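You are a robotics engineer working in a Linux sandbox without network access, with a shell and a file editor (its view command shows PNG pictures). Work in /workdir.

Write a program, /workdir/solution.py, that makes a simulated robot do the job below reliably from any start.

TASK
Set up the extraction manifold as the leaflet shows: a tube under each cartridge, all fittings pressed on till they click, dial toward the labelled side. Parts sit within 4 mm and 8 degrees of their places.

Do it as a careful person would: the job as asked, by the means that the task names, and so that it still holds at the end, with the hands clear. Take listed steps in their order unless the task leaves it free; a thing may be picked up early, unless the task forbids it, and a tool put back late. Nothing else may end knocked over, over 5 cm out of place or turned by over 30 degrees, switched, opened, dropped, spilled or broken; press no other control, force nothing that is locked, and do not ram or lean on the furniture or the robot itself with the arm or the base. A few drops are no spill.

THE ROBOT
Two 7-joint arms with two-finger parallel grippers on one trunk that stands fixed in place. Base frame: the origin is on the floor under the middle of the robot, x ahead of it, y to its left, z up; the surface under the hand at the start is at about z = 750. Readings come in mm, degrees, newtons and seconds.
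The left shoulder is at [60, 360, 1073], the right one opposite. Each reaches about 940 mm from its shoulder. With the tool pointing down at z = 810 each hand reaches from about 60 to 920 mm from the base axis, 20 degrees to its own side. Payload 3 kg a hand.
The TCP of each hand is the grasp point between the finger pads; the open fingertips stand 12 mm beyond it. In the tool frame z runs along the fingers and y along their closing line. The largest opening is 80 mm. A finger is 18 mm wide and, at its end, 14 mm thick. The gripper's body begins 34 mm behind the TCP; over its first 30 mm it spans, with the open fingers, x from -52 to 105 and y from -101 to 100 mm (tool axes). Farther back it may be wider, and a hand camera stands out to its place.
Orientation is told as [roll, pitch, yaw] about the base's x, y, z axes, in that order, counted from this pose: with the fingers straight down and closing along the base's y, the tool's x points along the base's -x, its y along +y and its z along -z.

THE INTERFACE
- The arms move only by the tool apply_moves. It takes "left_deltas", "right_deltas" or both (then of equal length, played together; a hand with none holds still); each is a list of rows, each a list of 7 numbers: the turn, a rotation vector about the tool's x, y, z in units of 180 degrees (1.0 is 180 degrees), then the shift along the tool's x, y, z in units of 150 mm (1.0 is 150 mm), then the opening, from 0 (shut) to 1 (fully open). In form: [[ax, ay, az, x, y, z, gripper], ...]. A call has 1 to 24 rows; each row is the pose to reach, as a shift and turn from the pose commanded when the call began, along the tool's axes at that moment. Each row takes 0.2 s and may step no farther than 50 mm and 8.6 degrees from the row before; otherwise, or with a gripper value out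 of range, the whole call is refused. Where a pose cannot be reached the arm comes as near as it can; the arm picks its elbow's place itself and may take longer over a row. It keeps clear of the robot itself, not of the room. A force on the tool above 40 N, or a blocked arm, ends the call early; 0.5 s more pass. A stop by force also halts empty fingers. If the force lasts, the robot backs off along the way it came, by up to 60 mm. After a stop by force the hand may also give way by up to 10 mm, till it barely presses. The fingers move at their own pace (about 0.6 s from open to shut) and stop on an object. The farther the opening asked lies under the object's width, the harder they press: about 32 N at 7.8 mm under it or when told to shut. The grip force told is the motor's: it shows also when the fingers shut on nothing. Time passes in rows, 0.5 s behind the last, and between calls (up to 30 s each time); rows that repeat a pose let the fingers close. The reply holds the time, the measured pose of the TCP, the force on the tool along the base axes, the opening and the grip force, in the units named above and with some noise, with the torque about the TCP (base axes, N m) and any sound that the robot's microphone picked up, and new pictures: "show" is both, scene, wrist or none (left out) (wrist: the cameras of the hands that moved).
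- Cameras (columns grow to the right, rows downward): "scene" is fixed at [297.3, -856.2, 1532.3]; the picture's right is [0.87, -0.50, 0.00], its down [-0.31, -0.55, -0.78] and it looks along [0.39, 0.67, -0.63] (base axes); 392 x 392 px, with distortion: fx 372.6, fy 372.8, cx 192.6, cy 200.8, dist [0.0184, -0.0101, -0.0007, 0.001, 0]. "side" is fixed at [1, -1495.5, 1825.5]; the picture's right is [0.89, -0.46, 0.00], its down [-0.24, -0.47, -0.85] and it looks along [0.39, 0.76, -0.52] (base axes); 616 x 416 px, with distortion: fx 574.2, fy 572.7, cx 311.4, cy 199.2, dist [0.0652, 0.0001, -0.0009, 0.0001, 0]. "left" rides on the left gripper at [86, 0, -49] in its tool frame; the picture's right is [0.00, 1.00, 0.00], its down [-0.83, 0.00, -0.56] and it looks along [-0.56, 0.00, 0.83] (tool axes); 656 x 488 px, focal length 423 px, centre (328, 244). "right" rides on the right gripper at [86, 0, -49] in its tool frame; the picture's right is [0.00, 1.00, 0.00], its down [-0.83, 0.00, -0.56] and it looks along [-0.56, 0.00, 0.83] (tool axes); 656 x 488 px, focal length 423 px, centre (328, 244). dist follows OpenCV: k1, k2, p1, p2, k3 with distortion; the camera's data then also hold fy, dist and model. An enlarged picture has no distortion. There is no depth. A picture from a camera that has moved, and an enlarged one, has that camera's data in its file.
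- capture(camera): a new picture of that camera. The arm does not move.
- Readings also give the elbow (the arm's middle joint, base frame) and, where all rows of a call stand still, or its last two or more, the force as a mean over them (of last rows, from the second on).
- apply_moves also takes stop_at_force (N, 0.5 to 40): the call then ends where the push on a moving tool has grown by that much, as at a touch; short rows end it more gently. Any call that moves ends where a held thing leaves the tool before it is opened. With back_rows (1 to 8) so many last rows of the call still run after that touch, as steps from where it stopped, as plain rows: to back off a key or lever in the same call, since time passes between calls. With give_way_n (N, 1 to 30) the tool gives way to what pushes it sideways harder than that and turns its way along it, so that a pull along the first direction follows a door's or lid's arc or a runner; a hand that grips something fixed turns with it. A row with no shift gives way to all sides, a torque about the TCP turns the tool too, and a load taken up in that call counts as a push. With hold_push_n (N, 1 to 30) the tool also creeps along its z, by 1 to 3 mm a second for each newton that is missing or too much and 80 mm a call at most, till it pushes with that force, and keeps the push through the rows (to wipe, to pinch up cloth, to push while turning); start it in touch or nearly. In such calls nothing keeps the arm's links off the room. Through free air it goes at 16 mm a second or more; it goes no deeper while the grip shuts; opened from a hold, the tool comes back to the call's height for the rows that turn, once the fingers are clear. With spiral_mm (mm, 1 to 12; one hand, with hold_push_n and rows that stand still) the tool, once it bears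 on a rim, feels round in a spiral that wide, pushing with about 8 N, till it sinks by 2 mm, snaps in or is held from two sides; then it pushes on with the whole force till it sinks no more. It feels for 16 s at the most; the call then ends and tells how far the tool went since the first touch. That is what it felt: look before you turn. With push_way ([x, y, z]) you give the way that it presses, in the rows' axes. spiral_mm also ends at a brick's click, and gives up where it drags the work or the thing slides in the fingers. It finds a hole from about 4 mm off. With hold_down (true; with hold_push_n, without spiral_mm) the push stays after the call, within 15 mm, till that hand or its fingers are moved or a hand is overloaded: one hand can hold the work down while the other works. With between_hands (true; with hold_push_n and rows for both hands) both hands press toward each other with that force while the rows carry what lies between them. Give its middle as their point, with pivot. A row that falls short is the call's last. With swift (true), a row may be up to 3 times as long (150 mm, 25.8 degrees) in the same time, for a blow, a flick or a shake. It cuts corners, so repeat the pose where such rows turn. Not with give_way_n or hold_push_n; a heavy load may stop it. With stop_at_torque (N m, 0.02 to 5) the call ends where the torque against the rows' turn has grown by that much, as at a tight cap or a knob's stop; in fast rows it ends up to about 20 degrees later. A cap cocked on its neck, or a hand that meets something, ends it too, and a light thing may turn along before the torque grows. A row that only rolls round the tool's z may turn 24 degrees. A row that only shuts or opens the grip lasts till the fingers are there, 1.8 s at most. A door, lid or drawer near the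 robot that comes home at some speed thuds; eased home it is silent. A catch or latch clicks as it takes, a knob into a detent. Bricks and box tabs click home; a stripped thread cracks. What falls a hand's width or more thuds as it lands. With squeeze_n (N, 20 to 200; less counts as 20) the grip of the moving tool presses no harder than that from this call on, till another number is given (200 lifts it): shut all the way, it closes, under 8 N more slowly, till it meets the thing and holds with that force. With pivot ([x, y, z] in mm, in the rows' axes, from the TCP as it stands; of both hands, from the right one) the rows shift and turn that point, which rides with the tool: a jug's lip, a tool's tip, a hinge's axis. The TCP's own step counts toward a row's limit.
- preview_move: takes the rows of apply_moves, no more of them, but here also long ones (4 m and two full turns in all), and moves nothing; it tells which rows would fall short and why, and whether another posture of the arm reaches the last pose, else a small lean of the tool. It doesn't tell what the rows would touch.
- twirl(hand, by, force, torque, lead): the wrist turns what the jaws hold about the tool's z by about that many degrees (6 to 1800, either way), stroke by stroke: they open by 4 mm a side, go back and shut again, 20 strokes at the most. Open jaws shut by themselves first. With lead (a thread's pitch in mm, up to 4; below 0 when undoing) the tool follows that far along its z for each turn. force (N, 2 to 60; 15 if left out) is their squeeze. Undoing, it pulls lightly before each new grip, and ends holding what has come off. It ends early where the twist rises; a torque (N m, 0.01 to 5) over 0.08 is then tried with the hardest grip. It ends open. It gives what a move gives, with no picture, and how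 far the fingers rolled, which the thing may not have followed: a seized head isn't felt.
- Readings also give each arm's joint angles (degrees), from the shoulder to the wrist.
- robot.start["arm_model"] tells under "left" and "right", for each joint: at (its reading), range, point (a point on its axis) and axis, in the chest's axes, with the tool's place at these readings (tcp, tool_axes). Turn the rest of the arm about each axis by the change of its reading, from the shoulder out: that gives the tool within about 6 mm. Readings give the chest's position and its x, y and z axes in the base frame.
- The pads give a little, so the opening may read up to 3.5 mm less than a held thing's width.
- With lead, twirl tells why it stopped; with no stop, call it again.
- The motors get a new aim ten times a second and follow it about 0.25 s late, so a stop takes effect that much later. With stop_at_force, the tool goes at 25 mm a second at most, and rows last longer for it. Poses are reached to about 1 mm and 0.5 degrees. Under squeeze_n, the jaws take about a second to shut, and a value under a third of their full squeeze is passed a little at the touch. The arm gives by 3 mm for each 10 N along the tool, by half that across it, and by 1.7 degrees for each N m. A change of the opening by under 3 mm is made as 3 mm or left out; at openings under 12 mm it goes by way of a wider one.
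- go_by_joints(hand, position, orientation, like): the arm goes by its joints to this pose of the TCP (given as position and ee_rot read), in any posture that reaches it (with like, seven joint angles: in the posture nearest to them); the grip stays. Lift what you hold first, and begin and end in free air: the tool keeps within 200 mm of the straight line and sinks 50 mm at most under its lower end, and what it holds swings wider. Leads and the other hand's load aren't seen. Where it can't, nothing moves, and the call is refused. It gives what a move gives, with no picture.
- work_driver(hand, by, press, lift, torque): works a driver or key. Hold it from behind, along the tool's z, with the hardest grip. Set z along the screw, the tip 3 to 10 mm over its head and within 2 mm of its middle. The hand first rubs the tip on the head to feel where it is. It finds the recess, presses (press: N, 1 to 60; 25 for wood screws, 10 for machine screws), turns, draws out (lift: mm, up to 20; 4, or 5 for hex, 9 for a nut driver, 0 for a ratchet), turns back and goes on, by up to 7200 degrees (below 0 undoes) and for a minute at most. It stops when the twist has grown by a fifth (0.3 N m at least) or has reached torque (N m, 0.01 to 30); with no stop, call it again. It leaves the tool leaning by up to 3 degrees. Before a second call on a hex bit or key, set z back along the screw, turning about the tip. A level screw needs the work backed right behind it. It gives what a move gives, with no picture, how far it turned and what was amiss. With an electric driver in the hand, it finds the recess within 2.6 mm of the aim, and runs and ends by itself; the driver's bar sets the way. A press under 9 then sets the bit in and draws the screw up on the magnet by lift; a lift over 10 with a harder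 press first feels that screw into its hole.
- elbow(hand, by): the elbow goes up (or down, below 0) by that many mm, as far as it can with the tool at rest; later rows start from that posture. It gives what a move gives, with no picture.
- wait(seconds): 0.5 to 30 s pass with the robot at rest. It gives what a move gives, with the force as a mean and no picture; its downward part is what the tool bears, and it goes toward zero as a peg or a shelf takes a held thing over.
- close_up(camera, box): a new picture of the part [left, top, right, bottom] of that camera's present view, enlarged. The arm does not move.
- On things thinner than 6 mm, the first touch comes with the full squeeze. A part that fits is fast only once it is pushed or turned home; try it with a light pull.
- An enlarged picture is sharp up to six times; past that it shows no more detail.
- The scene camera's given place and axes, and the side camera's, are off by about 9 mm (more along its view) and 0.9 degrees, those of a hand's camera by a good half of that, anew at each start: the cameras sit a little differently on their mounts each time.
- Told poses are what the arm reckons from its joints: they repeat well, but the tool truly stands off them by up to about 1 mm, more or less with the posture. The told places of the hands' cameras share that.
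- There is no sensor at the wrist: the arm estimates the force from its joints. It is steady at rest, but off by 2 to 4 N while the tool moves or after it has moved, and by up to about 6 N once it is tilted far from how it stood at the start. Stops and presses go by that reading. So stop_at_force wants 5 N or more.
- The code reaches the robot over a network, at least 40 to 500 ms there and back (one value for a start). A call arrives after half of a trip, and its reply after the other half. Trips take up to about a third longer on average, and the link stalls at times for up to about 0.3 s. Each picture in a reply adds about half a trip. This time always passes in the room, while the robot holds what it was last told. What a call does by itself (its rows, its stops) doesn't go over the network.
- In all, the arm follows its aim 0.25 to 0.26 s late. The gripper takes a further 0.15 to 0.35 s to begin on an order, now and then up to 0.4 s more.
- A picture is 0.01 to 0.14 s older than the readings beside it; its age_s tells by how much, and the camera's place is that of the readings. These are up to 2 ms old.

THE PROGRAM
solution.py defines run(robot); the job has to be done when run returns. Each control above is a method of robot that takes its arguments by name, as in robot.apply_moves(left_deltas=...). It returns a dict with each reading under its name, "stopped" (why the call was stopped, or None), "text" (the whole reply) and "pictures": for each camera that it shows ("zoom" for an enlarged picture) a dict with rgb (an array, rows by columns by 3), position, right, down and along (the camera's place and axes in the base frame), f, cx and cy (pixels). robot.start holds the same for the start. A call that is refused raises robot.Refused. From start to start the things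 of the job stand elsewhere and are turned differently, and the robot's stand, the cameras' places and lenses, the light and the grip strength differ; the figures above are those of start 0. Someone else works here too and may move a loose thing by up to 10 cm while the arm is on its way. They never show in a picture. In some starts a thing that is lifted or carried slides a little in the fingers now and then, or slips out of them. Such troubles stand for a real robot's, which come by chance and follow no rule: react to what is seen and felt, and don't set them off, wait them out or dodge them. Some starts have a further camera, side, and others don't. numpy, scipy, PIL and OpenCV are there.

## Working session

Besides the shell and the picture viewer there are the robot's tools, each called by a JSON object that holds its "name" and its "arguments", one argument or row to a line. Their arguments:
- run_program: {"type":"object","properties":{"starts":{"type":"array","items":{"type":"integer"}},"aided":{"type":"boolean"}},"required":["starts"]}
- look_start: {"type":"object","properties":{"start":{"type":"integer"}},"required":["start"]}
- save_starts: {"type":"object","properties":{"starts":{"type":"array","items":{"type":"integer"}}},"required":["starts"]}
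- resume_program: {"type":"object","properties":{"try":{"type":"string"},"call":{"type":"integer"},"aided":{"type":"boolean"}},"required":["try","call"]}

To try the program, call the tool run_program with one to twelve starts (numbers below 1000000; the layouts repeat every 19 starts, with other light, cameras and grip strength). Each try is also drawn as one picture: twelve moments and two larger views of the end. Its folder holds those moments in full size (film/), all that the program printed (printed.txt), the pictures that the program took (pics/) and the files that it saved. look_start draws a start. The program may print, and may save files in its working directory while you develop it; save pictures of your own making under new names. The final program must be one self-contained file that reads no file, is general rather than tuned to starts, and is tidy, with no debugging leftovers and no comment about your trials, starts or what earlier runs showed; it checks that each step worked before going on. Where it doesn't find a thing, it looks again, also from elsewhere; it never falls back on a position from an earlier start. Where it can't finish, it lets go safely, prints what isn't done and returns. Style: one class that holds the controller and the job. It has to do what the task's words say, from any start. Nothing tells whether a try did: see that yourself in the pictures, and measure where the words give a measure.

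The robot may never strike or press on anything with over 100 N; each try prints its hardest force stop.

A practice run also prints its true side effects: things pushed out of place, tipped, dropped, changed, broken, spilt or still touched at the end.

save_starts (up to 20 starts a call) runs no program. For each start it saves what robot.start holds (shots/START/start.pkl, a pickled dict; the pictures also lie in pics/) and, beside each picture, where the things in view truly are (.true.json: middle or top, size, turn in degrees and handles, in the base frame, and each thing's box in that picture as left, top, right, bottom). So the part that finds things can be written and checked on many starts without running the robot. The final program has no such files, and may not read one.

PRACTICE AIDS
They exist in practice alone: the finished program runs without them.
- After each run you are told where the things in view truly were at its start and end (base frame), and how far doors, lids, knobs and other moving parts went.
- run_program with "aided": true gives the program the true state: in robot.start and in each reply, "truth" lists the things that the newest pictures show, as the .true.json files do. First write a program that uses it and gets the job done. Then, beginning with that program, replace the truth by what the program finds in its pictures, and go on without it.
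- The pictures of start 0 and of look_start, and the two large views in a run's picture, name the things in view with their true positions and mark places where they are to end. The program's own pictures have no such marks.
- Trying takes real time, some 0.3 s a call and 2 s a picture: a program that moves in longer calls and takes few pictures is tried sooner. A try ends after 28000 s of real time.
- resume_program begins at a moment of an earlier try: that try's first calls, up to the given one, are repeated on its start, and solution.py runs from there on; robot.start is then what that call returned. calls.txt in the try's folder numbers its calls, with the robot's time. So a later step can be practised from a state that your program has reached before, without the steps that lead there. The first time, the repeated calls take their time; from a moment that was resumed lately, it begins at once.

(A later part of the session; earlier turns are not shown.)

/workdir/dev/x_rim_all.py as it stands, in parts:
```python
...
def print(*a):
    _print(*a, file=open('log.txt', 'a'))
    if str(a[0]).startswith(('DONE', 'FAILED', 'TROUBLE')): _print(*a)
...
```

View /workdir/v.png

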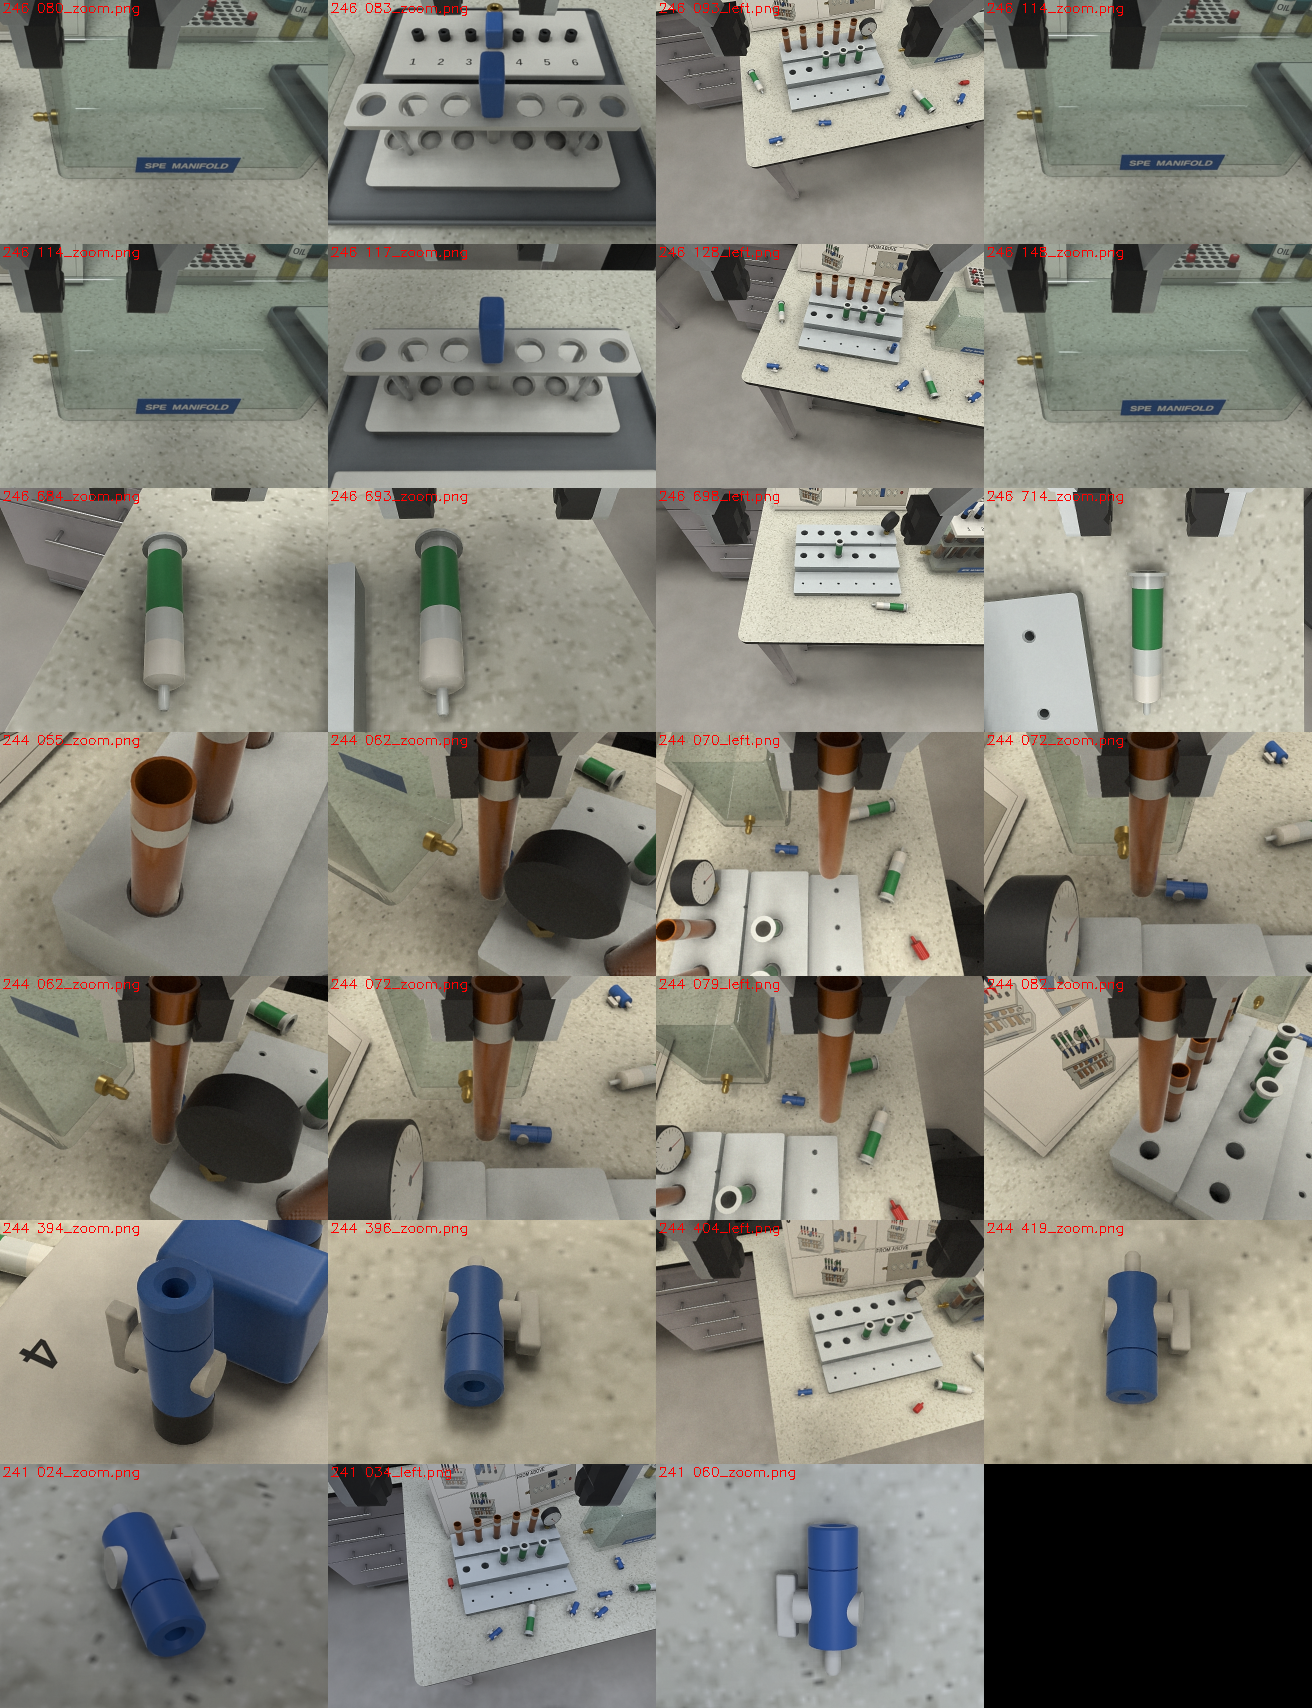

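```bash
cd /workdir && cmp solution.py runs/035_start246/solution.py && echo identical && grep -c "^class " solution.py
```

```text
identical
1
```

```bash
cd /workdir && cmp solution.py solution_035.py && echo identical && python3 -c "import ast;t=ast.parse(open('solution.py').read());print([ (type(n).__name__, getattr(n,'name','')) for n in t.body if isinstance(n,(ast.ClassDef,ast.FunctionDef))])" && wc -l solution.py && grep -nE "open\(|pickle|truth|imwrite|np\.(load|save)" solution.py | head
```

```text
identical
[('FunctionDef', 'frame'), ('FunctionDef', 'twist'), ('FunctionDef', 'untwist'), ('FunctionDef', 'gap'), ('FunctionDef', 'carry'), ('FunctionDef', 'raised'), ('FunctionDef', 'upright'), ('FunctionDef', 'heading'), ('FunctionDef', 'unit'), ('FunctionDef', 'box'), ('FunctionDef', 'rod'), ('FunctionDef', 'hole'), ('FunctionDef', 'moved'), ('FunctionDef', 'hand_shape'), ('FunctionDef', 'stack'), ('FunctionDef', 'skin'), ('FunctionDef', 'cover'), ('FunctionDef', 'hand_balls'), ('FunctionDef', 'room_around'), ('FunctionDef', 'cast'), ('FunctionDef', 'project'), ('FunctionDef', 'at_height'), ('FunctionDef', 'inside'), ('FunctionDef', 'sample'), ('FunctionDef', 'balanced'), ('FunctionDef', 'tints'), ('FunctionDef', 'speckle_matches'), ('FunctionDef', 'summit'), ('FunctionDef', 'pad_edges'), ('FunctionDef', 'camera_mount'), ('FunctionDef', 'edge_points'), ('FunctionDef', 'outline'), ('FunctionDef', 'edge_shifts'), ('FunctionDef', 'in_the_way'), ('FunctionDef', 'dial_proof'), ('FunctionDef', 'fit'), ('FunctionDef', 'faint_proof'), ('FunctionDef', 'best_fit'), ('FunctionDef', 'accounted_for'), ('FunctionDef', 'spots'), ('FunctionDef', 'mark_areas'), ('FunctionDef', 'core_points'), ('FunctionDef', 'likeness'), ('FunctionDef', 'spun'), ('FunctionDef', 'twins'), ('FunctionDef',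 'chain'), ('FunctionDef', 'strain'), ('FunctionDef', 'nearest_postures'), ('FunctionDef', 'postures'), ('FunctionDef', 'straight_legs'), ('FunctionDef', 'filled_in'), ('FunctionDef', 'arm_balls'), ('FunctionDef', 'glide'), ('FunctionDef', 'looking'), ('FunctionDef', 'room_at'), ('FunctionDef', 'pad_depth'), ('FunctionDef', 'grip'), ('FunctionDef', 'standing_grips'), ('FunctionDef', 'on_rim'), ('FunctionDef', 'lying_grips'), ('FunctionDef', 'strokes'), ('FunctionDef', 'kind_of'), ('ClassDef', 'ManifoldJob'), ('FunctionDef', 'run')]
1782 solution.py
```

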